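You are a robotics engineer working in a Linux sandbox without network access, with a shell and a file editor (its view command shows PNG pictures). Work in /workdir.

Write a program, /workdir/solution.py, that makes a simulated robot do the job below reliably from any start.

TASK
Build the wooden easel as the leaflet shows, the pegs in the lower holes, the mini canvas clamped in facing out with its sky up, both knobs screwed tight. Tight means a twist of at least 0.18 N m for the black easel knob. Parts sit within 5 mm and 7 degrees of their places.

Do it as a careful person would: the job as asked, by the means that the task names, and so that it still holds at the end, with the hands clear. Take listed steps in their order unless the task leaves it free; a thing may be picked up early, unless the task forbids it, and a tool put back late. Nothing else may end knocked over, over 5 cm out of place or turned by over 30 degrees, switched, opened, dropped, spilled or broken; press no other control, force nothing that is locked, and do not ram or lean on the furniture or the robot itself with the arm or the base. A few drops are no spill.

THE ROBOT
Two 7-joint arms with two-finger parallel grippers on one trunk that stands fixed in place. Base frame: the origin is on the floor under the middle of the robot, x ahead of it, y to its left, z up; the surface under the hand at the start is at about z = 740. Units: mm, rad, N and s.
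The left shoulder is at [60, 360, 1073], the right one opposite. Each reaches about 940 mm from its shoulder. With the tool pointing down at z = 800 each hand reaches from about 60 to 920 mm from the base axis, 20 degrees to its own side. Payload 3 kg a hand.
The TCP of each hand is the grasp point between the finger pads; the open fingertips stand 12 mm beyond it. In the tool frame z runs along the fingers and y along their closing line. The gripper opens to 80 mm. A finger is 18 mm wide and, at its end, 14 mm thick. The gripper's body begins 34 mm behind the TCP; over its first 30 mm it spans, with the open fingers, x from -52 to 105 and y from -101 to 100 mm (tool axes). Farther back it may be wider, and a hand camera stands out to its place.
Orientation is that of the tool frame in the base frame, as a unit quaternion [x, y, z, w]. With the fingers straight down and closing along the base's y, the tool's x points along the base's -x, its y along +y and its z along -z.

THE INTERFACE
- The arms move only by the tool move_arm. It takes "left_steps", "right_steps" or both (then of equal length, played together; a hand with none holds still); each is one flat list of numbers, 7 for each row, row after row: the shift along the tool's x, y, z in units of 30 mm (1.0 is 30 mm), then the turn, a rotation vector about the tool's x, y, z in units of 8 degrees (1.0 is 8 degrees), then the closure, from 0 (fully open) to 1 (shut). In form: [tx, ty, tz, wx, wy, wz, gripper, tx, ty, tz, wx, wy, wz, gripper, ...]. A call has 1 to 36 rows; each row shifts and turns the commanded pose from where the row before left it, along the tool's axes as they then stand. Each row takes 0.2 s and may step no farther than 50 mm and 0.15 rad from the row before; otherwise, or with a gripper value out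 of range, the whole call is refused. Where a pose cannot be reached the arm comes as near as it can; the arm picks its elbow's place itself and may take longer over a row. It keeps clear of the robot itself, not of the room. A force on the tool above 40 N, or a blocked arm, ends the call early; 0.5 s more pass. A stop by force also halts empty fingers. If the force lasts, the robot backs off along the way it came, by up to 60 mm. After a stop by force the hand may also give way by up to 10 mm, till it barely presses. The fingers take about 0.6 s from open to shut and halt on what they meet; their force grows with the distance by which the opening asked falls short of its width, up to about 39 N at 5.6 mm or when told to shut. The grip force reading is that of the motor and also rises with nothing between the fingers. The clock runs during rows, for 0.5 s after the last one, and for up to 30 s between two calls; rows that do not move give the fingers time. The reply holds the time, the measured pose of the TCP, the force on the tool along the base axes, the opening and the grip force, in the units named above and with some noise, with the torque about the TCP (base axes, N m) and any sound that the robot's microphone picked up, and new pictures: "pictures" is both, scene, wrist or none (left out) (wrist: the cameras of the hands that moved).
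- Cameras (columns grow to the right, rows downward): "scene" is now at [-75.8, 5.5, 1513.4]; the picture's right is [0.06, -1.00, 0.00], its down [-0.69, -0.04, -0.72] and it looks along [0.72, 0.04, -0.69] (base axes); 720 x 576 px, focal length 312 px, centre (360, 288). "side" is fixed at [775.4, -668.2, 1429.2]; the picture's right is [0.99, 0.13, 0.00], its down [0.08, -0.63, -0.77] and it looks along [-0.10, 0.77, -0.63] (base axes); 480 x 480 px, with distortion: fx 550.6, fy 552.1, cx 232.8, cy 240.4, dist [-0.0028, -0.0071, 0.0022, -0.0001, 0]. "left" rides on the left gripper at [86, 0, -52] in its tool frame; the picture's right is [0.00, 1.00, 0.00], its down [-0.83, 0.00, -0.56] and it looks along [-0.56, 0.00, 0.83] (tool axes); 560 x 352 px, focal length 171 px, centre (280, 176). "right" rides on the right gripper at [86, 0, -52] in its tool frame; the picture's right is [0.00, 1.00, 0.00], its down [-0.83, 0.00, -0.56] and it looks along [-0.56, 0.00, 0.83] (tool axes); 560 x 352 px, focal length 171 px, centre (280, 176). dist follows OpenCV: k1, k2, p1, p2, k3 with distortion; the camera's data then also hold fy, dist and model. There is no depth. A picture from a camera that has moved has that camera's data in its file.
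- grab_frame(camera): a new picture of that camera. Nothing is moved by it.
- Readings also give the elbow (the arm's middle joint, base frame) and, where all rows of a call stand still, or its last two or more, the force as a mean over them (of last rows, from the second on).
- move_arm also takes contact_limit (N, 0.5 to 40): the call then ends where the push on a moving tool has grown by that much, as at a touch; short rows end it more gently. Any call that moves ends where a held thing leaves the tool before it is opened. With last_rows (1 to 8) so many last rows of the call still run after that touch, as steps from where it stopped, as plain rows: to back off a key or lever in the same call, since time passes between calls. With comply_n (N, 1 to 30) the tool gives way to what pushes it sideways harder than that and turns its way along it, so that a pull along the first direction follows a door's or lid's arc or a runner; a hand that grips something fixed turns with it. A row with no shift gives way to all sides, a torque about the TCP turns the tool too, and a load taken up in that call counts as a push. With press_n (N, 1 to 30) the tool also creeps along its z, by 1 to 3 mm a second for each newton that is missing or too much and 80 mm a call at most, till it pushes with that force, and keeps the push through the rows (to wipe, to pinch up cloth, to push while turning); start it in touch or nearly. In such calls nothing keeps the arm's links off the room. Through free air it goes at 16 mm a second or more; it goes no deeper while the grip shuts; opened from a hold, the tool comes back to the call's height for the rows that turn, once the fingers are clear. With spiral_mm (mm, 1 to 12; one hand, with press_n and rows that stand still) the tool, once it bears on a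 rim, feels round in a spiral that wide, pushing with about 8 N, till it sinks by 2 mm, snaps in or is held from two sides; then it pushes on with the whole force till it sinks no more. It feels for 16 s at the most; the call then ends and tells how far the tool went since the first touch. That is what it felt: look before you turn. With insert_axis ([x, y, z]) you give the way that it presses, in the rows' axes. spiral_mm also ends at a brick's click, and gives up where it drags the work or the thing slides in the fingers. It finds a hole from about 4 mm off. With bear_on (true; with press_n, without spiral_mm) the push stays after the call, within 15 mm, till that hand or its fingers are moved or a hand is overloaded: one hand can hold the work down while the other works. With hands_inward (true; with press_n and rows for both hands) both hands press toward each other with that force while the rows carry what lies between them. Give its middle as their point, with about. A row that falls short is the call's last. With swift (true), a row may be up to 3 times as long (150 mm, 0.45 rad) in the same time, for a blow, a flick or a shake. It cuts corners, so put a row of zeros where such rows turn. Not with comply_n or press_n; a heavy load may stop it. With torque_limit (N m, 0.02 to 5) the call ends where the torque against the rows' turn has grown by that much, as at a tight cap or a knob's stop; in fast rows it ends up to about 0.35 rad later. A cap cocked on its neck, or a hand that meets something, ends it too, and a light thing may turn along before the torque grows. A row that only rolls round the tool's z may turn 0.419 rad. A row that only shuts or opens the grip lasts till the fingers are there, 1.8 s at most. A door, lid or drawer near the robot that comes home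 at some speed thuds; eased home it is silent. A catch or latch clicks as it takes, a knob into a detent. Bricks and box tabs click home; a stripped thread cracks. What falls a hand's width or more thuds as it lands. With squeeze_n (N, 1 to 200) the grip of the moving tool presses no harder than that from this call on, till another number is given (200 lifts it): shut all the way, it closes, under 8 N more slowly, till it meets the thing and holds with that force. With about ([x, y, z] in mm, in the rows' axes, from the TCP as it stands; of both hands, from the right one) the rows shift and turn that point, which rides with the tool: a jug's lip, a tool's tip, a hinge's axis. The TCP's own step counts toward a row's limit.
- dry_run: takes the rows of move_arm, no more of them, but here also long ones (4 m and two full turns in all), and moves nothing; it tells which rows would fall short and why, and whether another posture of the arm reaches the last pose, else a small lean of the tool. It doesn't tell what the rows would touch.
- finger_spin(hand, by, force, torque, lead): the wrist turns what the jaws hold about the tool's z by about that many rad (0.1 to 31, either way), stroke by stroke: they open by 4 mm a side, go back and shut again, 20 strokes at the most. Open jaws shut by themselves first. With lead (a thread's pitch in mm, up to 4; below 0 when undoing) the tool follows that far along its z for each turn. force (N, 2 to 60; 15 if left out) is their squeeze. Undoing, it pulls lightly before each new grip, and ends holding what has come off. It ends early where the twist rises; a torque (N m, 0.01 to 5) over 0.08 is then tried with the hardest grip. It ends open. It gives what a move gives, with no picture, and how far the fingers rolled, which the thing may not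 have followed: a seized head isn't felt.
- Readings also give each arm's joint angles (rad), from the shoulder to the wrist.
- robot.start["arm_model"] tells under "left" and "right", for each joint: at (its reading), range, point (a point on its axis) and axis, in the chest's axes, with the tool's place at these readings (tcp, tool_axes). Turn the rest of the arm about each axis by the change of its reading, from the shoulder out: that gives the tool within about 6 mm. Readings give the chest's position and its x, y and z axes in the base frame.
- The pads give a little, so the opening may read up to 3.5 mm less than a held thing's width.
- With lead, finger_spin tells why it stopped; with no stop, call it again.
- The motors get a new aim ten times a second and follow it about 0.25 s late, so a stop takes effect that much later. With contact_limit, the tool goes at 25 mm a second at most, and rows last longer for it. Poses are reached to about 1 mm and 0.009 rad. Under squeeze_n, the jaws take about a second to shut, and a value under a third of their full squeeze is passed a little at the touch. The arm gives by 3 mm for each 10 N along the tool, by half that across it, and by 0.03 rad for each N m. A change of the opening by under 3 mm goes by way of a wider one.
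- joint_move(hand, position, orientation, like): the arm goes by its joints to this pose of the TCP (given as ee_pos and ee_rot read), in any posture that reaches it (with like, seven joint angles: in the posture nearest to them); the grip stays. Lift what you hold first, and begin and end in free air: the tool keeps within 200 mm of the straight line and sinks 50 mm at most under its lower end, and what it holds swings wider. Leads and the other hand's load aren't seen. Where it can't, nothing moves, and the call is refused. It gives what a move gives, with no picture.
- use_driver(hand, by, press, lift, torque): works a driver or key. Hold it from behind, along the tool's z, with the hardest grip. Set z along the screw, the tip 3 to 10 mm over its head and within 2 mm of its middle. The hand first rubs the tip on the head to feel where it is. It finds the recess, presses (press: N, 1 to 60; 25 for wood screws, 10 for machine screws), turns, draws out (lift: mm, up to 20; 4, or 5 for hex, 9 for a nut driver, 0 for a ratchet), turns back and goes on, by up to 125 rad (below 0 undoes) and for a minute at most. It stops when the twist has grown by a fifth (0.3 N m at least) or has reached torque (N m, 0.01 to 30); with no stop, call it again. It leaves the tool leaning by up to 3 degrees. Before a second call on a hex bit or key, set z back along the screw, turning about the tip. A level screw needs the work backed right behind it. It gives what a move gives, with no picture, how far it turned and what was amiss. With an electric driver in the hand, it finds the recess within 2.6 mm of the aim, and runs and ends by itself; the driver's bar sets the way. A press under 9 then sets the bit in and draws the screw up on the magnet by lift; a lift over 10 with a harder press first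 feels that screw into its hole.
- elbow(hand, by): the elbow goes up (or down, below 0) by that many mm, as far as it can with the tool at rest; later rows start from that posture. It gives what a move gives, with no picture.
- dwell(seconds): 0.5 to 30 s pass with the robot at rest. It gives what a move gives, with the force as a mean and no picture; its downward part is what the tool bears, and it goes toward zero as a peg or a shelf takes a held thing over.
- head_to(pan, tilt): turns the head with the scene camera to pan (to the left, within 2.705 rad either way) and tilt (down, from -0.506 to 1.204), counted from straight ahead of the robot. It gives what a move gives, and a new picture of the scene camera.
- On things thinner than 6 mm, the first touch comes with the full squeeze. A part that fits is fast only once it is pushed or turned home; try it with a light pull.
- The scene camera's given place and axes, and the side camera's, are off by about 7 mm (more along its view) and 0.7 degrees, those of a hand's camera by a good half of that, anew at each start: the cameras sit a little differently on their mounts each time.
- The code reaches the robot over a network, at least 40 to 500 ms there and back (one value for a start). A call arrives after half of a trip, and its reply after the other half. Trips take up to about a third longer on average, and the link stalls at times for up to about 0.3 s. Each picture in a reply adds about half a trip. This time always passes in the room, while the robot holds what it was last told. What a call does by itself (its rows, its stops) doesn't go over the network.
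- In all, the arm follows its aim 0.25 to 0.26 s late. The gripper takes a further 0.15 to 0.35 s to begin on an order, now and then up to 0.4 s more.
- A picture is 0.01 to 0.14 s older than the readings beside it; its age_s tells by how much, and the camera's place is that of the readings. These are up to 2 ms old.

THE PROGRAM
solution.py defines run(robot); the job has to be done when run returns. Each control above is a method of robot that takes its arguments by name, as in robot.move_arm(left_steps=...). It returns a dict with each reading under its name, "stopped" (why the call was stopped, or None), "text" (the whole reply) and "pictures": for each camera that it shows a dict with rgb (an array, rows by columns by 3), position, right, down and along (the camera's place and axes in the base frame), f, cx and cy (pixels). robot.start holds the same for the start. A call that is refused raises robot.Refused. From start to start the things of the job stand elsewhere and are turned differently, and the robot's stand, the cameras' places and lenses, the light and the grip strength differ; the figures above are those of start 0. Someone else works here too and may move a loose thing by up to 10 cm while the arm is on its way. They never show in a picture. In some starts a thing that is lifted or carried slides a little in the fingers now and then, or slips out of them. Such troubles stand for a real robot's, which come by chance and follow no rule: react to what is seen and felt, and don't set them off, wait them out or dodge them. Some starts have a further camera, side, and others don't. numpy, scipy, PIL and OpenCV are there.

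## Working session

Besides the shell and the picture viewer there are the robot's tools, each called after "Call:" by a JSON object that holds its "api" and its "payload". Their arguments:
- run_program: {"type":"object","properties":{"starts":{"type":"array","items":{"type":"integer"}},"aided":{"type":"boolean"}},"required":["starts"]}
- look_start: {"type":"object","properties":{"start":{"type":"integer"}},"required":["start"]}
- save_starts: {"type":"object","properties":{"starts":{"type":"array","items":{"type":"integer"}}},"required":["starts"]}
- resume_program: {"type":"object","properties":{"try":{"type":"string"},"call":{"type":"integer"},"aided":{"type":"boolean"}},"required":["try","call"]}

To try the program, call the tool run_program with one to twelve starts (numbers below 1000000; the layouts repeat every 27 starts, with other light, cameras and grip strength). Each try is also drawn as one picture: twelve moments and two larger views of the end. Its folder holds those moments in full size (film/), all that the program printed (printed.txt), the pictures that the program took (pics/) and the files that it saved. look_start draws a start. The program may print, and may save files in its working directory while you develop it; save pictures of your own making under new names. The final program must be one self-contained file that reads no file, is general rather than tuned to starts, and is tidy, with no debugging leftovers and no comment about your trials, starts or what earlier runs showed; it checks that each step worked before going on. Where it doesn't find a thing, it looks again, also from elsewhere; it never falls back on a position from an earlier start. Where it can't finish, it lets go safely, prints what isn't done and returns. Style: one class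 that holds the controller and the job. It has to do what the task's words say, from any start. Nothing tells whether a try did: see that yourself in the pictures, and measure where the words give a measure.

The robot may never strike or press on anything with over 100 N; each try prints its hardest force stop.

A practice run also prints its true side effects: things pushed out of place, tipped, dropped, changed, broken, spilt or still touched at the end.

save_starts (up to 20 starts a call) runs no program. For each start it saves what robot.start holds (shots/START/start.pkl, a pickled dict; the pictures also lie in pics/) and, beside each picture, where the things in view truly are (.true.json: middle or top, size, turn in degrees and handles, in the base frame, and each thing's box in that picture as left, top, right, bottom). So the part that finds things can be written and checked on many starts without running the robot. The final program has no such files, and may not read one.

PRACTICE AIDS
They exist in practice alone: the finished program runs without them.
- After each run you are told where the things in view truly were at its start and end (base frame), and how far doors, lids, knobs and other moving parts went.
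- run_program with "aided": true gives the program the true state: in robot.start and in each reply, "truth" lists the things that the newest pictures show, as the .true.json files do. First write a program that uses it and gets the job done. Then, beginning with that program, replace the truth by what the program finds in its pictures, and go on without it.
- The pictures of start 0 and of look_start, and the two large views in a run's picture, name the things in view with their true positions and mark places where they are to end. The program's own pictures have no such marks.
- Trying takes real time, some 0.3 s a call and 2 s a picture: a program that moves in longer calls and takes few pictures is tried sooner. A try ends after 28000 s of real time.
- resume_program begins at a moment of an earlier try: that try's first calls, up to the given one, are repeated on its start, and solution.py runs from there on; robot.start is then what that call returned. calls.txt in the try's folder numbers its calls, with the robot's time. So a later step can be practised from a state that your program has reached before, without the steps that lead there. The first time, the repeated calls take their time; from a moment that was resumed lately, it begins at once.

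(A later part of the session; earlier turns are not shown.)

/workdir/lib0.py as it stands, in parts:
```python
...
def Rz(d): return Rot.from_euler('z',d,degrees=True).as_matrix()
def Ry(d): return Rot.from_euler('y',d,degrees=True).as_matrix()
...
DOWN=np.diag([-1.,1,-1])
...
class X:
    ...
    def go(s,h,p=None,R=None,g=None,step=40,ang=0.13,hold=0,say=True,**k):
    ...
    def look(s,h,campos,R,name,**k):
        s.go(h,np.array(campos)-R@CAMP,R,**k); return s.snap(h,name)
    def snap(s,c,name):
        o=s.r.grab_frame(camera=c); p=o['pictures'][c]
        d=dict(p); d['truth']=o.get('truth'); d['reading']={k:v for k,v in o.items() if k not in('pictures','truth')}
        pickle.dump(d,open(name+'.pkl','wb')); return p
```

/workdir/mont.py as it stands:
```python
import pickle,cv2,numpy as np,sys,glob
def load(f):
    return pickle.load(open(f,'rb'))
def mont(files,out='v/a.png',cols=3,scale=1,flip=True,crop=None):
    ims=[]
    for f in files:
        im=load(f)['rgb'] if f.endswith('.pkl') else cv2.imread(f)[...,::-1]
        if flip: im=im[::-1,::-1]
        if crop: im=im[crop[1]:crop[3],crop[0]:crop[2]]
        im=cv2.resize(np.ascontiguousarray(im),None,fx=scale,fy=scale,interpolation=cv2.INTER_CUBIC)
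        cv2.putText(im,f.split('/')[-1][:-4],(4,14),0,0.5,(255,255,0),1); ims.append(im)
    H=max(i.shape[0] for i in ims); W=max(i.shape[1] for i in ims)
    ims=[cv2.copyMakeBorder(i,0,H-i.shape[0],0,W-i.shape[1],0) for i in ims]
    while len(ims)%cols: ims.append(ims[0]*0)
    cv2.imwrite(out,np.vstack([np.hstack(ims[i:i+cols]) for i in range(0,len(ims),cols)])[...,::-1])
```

View /workdir/v/a.png

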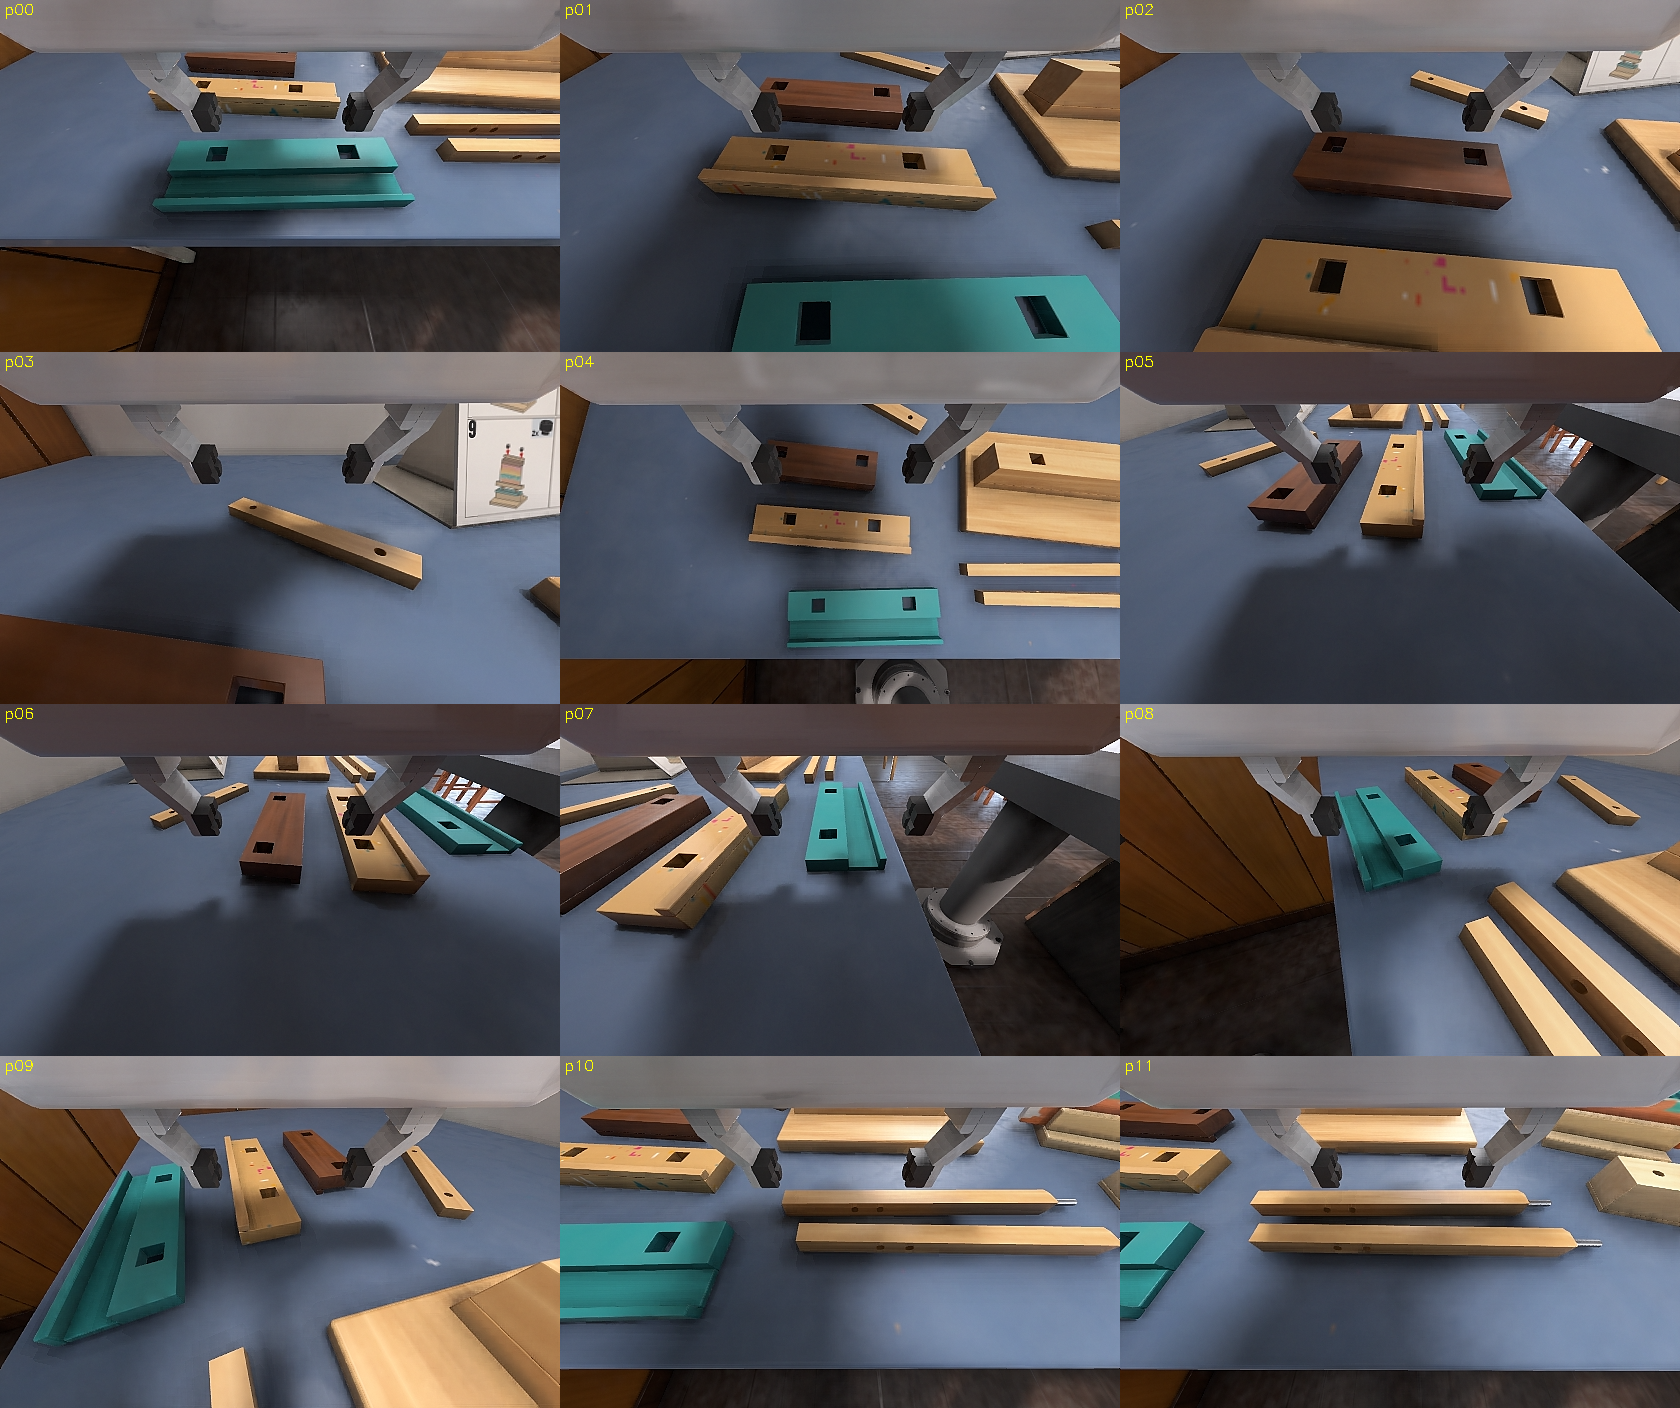

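View /workdir/v/b.png

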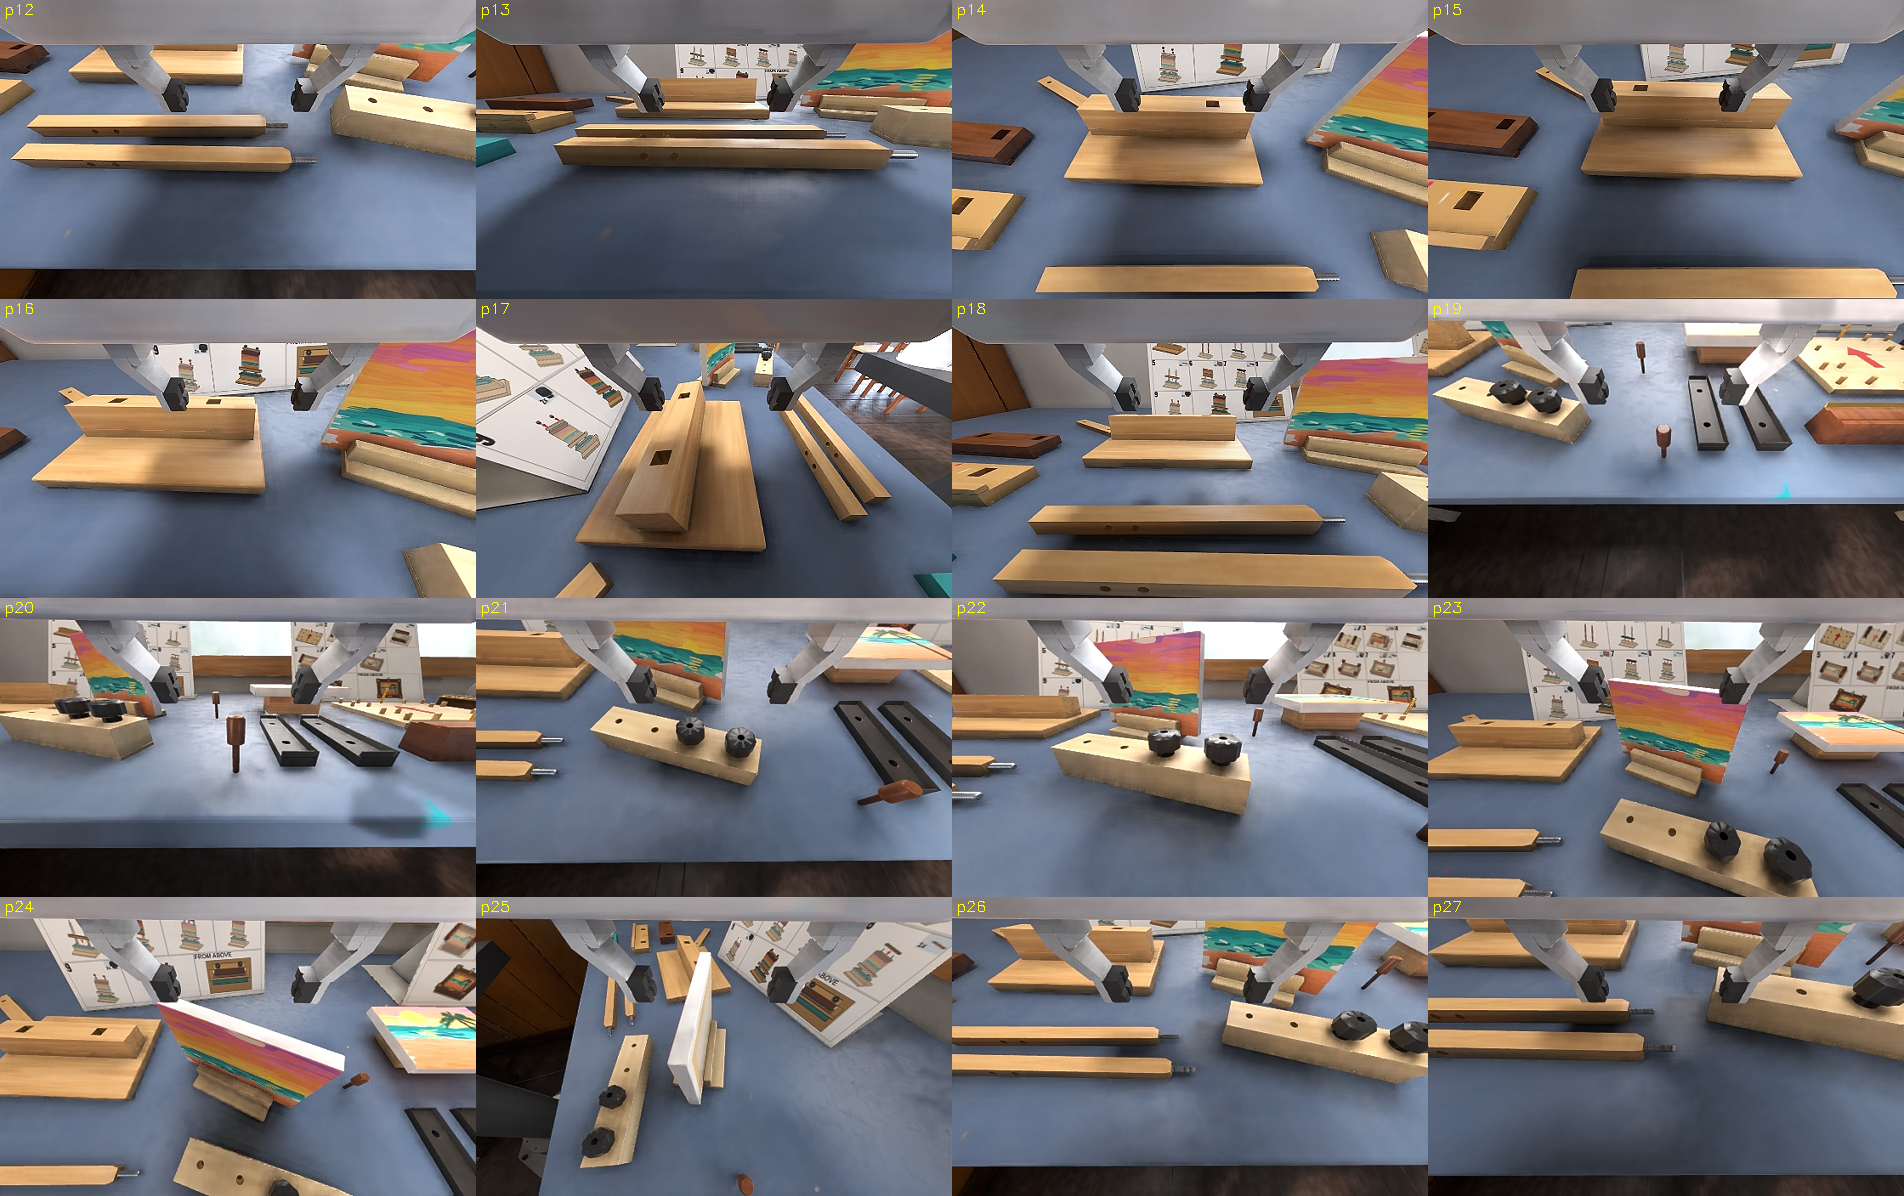

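```bash
cd /workdir; python3 - <<'E'
from mont import *
R='runs/005_start12/'
def crop(n,box,sc):
    im=load(R+n+'.pkl')['rgb'][::-1,::-1][box[1]:box[3],box[0]:box[2]]
    im=(255*(im/255.)**0.75).astype(np.uint8)
    return cv2.resize(np.ascontiguousarray(im),None,fx=sc,fy=sc,interpolation=cv2.INTER_CUBIC)
a=[crop('p05',(110,60,330,200),4),crop('p06',(220,70,440,210),4),crop('p07',(130,60,350,200),4),crop('p17',(110,160,330,300),4)]
cv2.imwrite('v/a.png',np.vstack([np.hstack(a[:2]),np.hstack(a[2:])])[...,::-1])
a=[crop('p13',(80,130,530,220),4),np.hstack([crop('p20',(240,110,315,220),6),crop('p22',(215,120,365,230),6),crop('p21',(290,120,365,230),6)])]
cv2.imwrite('v/b.png',np.vstack(a)[...,::-1])
mont([R+f'g{g}.pkl' for g in (0,25,50,75,100)],'v/c.png',cols=3,scale=1.7,crop=(110,0,450,170))
E
```

```text
(no output)
```

View /workdir/v/a.png

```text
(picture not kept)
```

View /workdir/v/b.png

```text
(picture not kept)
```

View /workdir/v/c.png

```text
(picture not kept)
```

```bash
cd /workdir; cat > ex1.py <<'E'
def run(robot):
    x=X(robot)
    # right camera looks along +y at the left hand
    x.go('left',[520,200,1000],DOWN)
    R=Rz(90)@Ry(-56)@DOWN
    x.go('right',[520,-250,1090],Rz(90)@DOWN)
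    x.look('right',[520,-110,1070],R,'h0')
    for i,yaw in enumerate((45,90,135,180)):
        x.go('left',R=Rz(yaw)@DOWN); x.snap('right',f'h{i+1}'); robot.grab_frame(camera='side')
    x.go('left',R=Rz(90)@DOWN,g=1,hold=3)
    x.look('right',[520,-30,1040],R,'h5')
    x.look('right',[520,-150,1040],R,'h6')
    x.go('right',[520,-300,1090],Rz(90)@DOWN)
    # base
    x.go('left',[600,150,1000],g=0)
    b=[t for t in robot.grab_frame(camera='scene')['truth'] if 'base' in t['name']][0]
    print(b)
    x.go('left',[b['centre'][0]-20,b['centre'][1]+40,900],Rz(b['yaw']+180)@DOWN)
    o=robot.grab_frame(camera='left')
    b=[t for t in o['truth'] if 'base' in t['name']][0]
    print(b)
E
cat lib0.py ex1.py > solution.py
```

```text
(no output)
```

Call:
{"api": "run_program", "payload": {"starts": [15], "aided": true}}

```text
start 15: the program ran to its end; ended at 28 s after 26 calls; force stops 0; side effects: none; picture: runs/006_start15/film.png
truly, at the start (base frame, mm): easel base middle [781.0, -9.0, 770.0], turned -88.0 degrees; easel upright middle [555.0, 28.0, 748.0], turned 82.0 degrees; ledge peg middle [588.0, -162.0, 764.0], turned 164.0 degrees; easel upright middle [664.0, -33.0, 748.0], turned 92.0 degrees; ledge peg middle [748.0, -217.0, 764.0], turned -85.0 degrees; brush trough middle [588.0, 281.0, 747.0], turned 81.0 degrees; canvas ledge middle [694.0, 309.0, 751.0], turned -96.0 degrees; dark canvas clamp middle [800.0, 295.0, 751.0], turned -76.0 degrees; crown rail middle [919.0, 298.0, 746.0], turned -96.0 degrees; mini canvas middle [846.0, -233.0, 815.0], turned -68.0 degrees; black easel knob middle [665.0, -294.0, 782.0], turned -60.0 degrees; black easel knob middle [689.0, -336.0, 782.0], turned -60.0 degrees; fittings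 block middle [655.0, -277.0, 760.0], turned -60.0 degrees; slotted canvas block middle [846.0, -233.0, 757.0], turned -68.0 degrees
truly, at the end (base frame, mm): easel base middle [781.0, -9.0, 770.0], turned -88.0 degrees; easel upright middle [555.0, 28.0, 748.0], turned 82.0 degrees; ledge peg middle [588.0, -162.0, 764.0], turned 164.0 degrees; easel upright middle [664.0, -33.0, 748.0], turned 92.0 degrees; ledge peg middle [748.0, -217.0, 764.0], turned -85.0 degrees; brush trough middle [588.0, 281.0, 747.0], turned 81.0 degrees; canvas ledge middle [694.0, 309.0, 751.0], turned -96.0 degrees; dark canvas clamp middle [800.0, 295.0, 751.0], turned -76.0 degrees; crown rail middle [919.0, 298.0, 746.0], turned -96.0 degrees; mini canvas middle [846.0, -233.0, 815.0], turned -68.0 degrees; black easel knob middle [665.0, -294.0, 782.0], turned -60.0 degrees; black easel knob middle [689.0, -336.0, 782.0], turned -60.0 degrees; leaflet middle [1047.0, -83.0, 873.0], turned -96.0 degrees; slotted canvas block middle [846.0, -233.0, 757.0], turned -68.0 degrees; fittings block middle [655.0, -277.0, 760.0], turned -60.0 degrees; black canvas cradle middle [632.0, -517.0, 748.0], turned -90.0 degrees
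0.6] rot [0.11 0.   0.11] F [-0.6, 0.6, 0.4] T [-0.01, 0.02, 0.0] w 80.0 0.0 stop None
right t 4.3 aim [ 520. -250. 1090.] err [-0.8  0.3  0.9] rot [-0.08 -0.08 -0.16] F [-0.5, -0.2, -0.2] T [0.0, -0.01, -0.02] w 80.1 0.0 stop None
right t 6.5 aim [ 520.   -18.8 1112.2] err [-1.1 -0.3  1.4] rot [-0.37 -0.04  0.07] F [-0.4, 0.0, 0.1] T [0.01, -0.01, -0.02] w 80.1 0.1 stop None
left t 8.6 aim [ 520.  200. 1000.] err [-0.1  0.   0.6] rot [0.11 0.04 0.13] F [-0.3, 1.1, 0.1] T [-0.01, 0.0, 0.0] w 80.0 0.0 stop None
left t 10.9 aim [ 520.  200. 1000.] err [-0.1 -0.5 -0.3] rot [0.24 0.08 0.16] F [0.4, 0.4, 0.2] T [0.02, -0.03, 0.0] w 80.0 0.1 stop None
left t 13.5 aim [ 520.  200. 1000.] err [ 0.3 -0.7 -0.8] rot [0.19 0.17 0.23] F [0.2, 0.5, -0.5] T [-0.03, 0.01, -0.02] w 80.0 0.0 stop None
left t 15.1 aim [ 520.  200. 1000.] err [ 0.5  0.5 -0.1] rot [ -0.    -0.12 -29.29] F [0.2, -0.3, 0.8] T [0.02, -0.01, -0.05] w 80.0 0.0 stop None
left t 19.1 aim [ 520.  200. 1000.] err [-0.3  0.9  0.6] rot [ -0.08   0.25 -28.98] F [0.5, 0.2, 0.2] T [0.02, -0.02, -0.01] w 0.0 32.5 stop None
right t 20.3 aim [ 520.    61.2 1082.2] err [ 0.3  1.8 -0.1] rot [-0.12 -0.    0.18] F [-0.1, -0.1, 0.3] T [0.0, -0.02, -0.05] w 80.1 0.0 stop None
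right t 21.6 aim [ 520.   -58.8 1082.2] err [1.4 0.4 0.1] rot [ 0.03 -0.    0.  ] F [-0.2, 0.0, 0.0] T [0.0, 0.0, -0.03] w 80.1 0.0 stop None
right t 24.0 aim [ 520. -300. 1090.] err [ 0.4 -1.9 -1.2] rot [ 0.08 -0.08 -0.16] F [-0.3, -0.1, -0.7] T [0.01, -0.01, 0.02] w 80.1 0.1 stop None
left t 25.3 aim [ 600.  150. 1000.] err [-33.5 -32.9  -0.3] rot [ -0.08   0.25 -29.17] F [0.0, 0.2, -0.5] T [-0.01, -0.03, 0.03] w 80.1 0.1 stop None
    -0.2]
right_torque: [-0.01, -0.01, -0.04]
right_grip_width: 80.1
right_finger_force: 0.1
right_joint angles: [0.15, -0.265, -0.023, 2.316, -0.005, 1.091, -1.438]
right_elbow: [60.4, -363.2, 1398.4]
left joints allow a turn about the tool's z of: [4.887, -1.222]
chest position: [-0.0, -0.1, 1073.0]
chest axes: [[1.0, 0.0, 0.0001], [0.0, 1.0, 0.0], [-0.0001, 0.0, 1.0]]
head pan, tilt: [0.009, 0.763]
{'name': 'easel base', 'centre': [781.0, -9.0, 770.0], 'size': [240.0, 160.0, 60.0], 'yaw': -88.0, 'tilt': 0, 'foot_top_z': [740.0, 800.0]}
left t 27.4 aim [761.  31. 900.] err [-0.1  2.3 -0.8] rot [ 0.   -0.16 -0.06] F [-0.7, -0.9, -0.2] T [0.07, 0.02, 0.01] w 80.1 0.1 stop None
{'name': 'easel base', 'centre': [781.0, -9.0, 770.0], 'size': [240.0, 160.0, 60.0], 'yaw': -88.0, 'tilt': 0, 'foot_top_z': [740.0, 800.0]}
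```

```bash
cd /workdir; python3 - <<'E'
from mont import *
R='runs/006_start15/'
mont([R+f'h{g}.pkl' for g in (0,1,2,3,5,6)],'v/a.png',cols=3,scale=1.9,crop=(130,20,430,300))
mont(sorted(glob.glob(R+'pics/*side.png'))[1:4],'v/b.png',cols=3,scale=1.1,flip=False)
E
```

```text
(no output)
```

View /workdir/v/a.png

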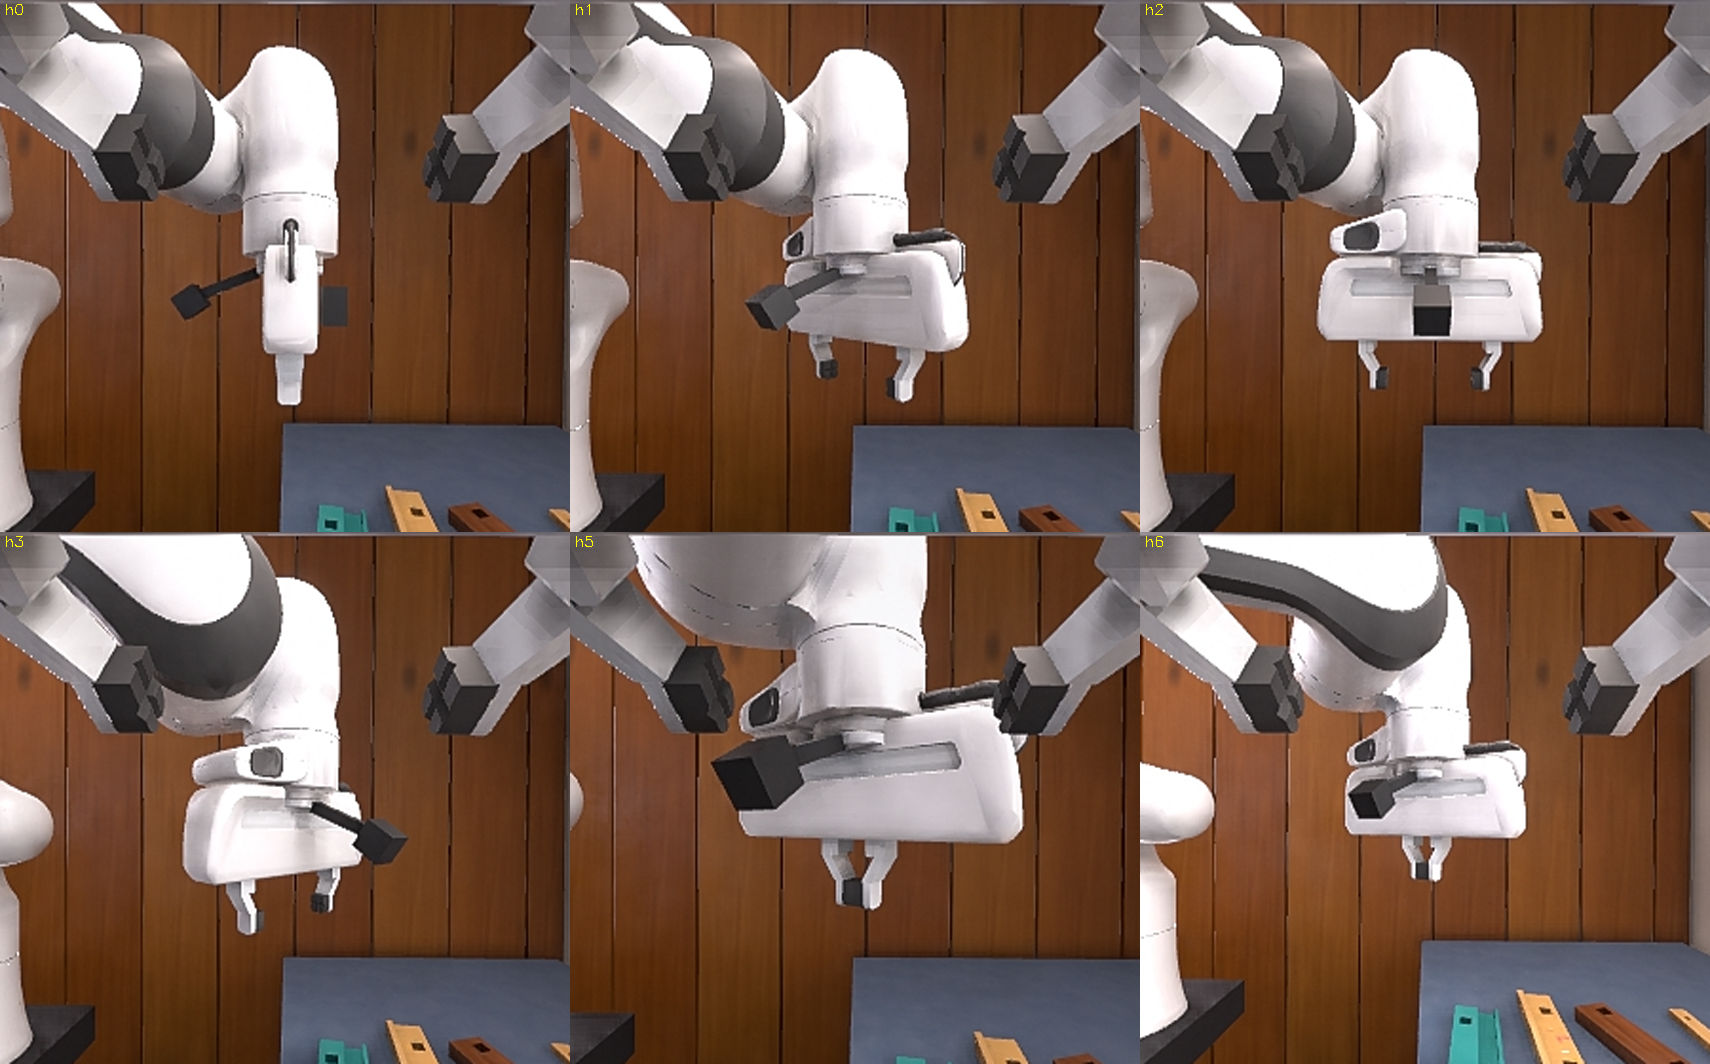

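```bash
cd /workdir; python3 - <<'E'
from mont import *
from lib0 import *
R='runs/006_start15/'
def proj(d,P):
    Q=P-d['position']; z=Q@d['along']; return np.stack([d['cx']+d['f']*(Q@d['right'])/z,d['cy']+d['f']*(Q@d['down'])/z],-1)
out=[]
for n,off in (('h0',0),('h2',0),('h2',-92)):
    d=load(R+n+'.pkl'); s=3
    a=np.arange(-130,130,1/s); b=np.arange(300,-30,-1/s)
    A,B=np.meshgrid(a,b)
    P=np.stack([520+A,200+off+0*A,1000+B],-1)
    uv=proj(d,P).astype(np.float32)
    im=cv2.remap(d['rgb'],uv[...,0],uv[...,1],cv2.INTER_CUBIC)[...,::-1].copy()
    ov=im.copy()
    for x in range(-120,130,20): cv2.line(ov,((x+130)*s,0),((x+130)*s,2000),(0,255,0),1); cv2.putText(im,str(x),((x+130)*s-10,12),0,0.4,(0,255,255))
    for z in range(-20,300,20): cv2.line(ov,(0,(300-z)*s),(2000,(300-z)*s),(0,255,0),1); cv2.putText(im,str(z),(2,(300-z)*s),0,0.4,(0,255,255))
    out.append(cv2.addWeighted(im,0.75,ov,0.25,0))
cv2.imwrite('v/a.png',np.hstack([out[0],out[1],out[2][:,270:510]]))
E
```

```text
(no output)
```

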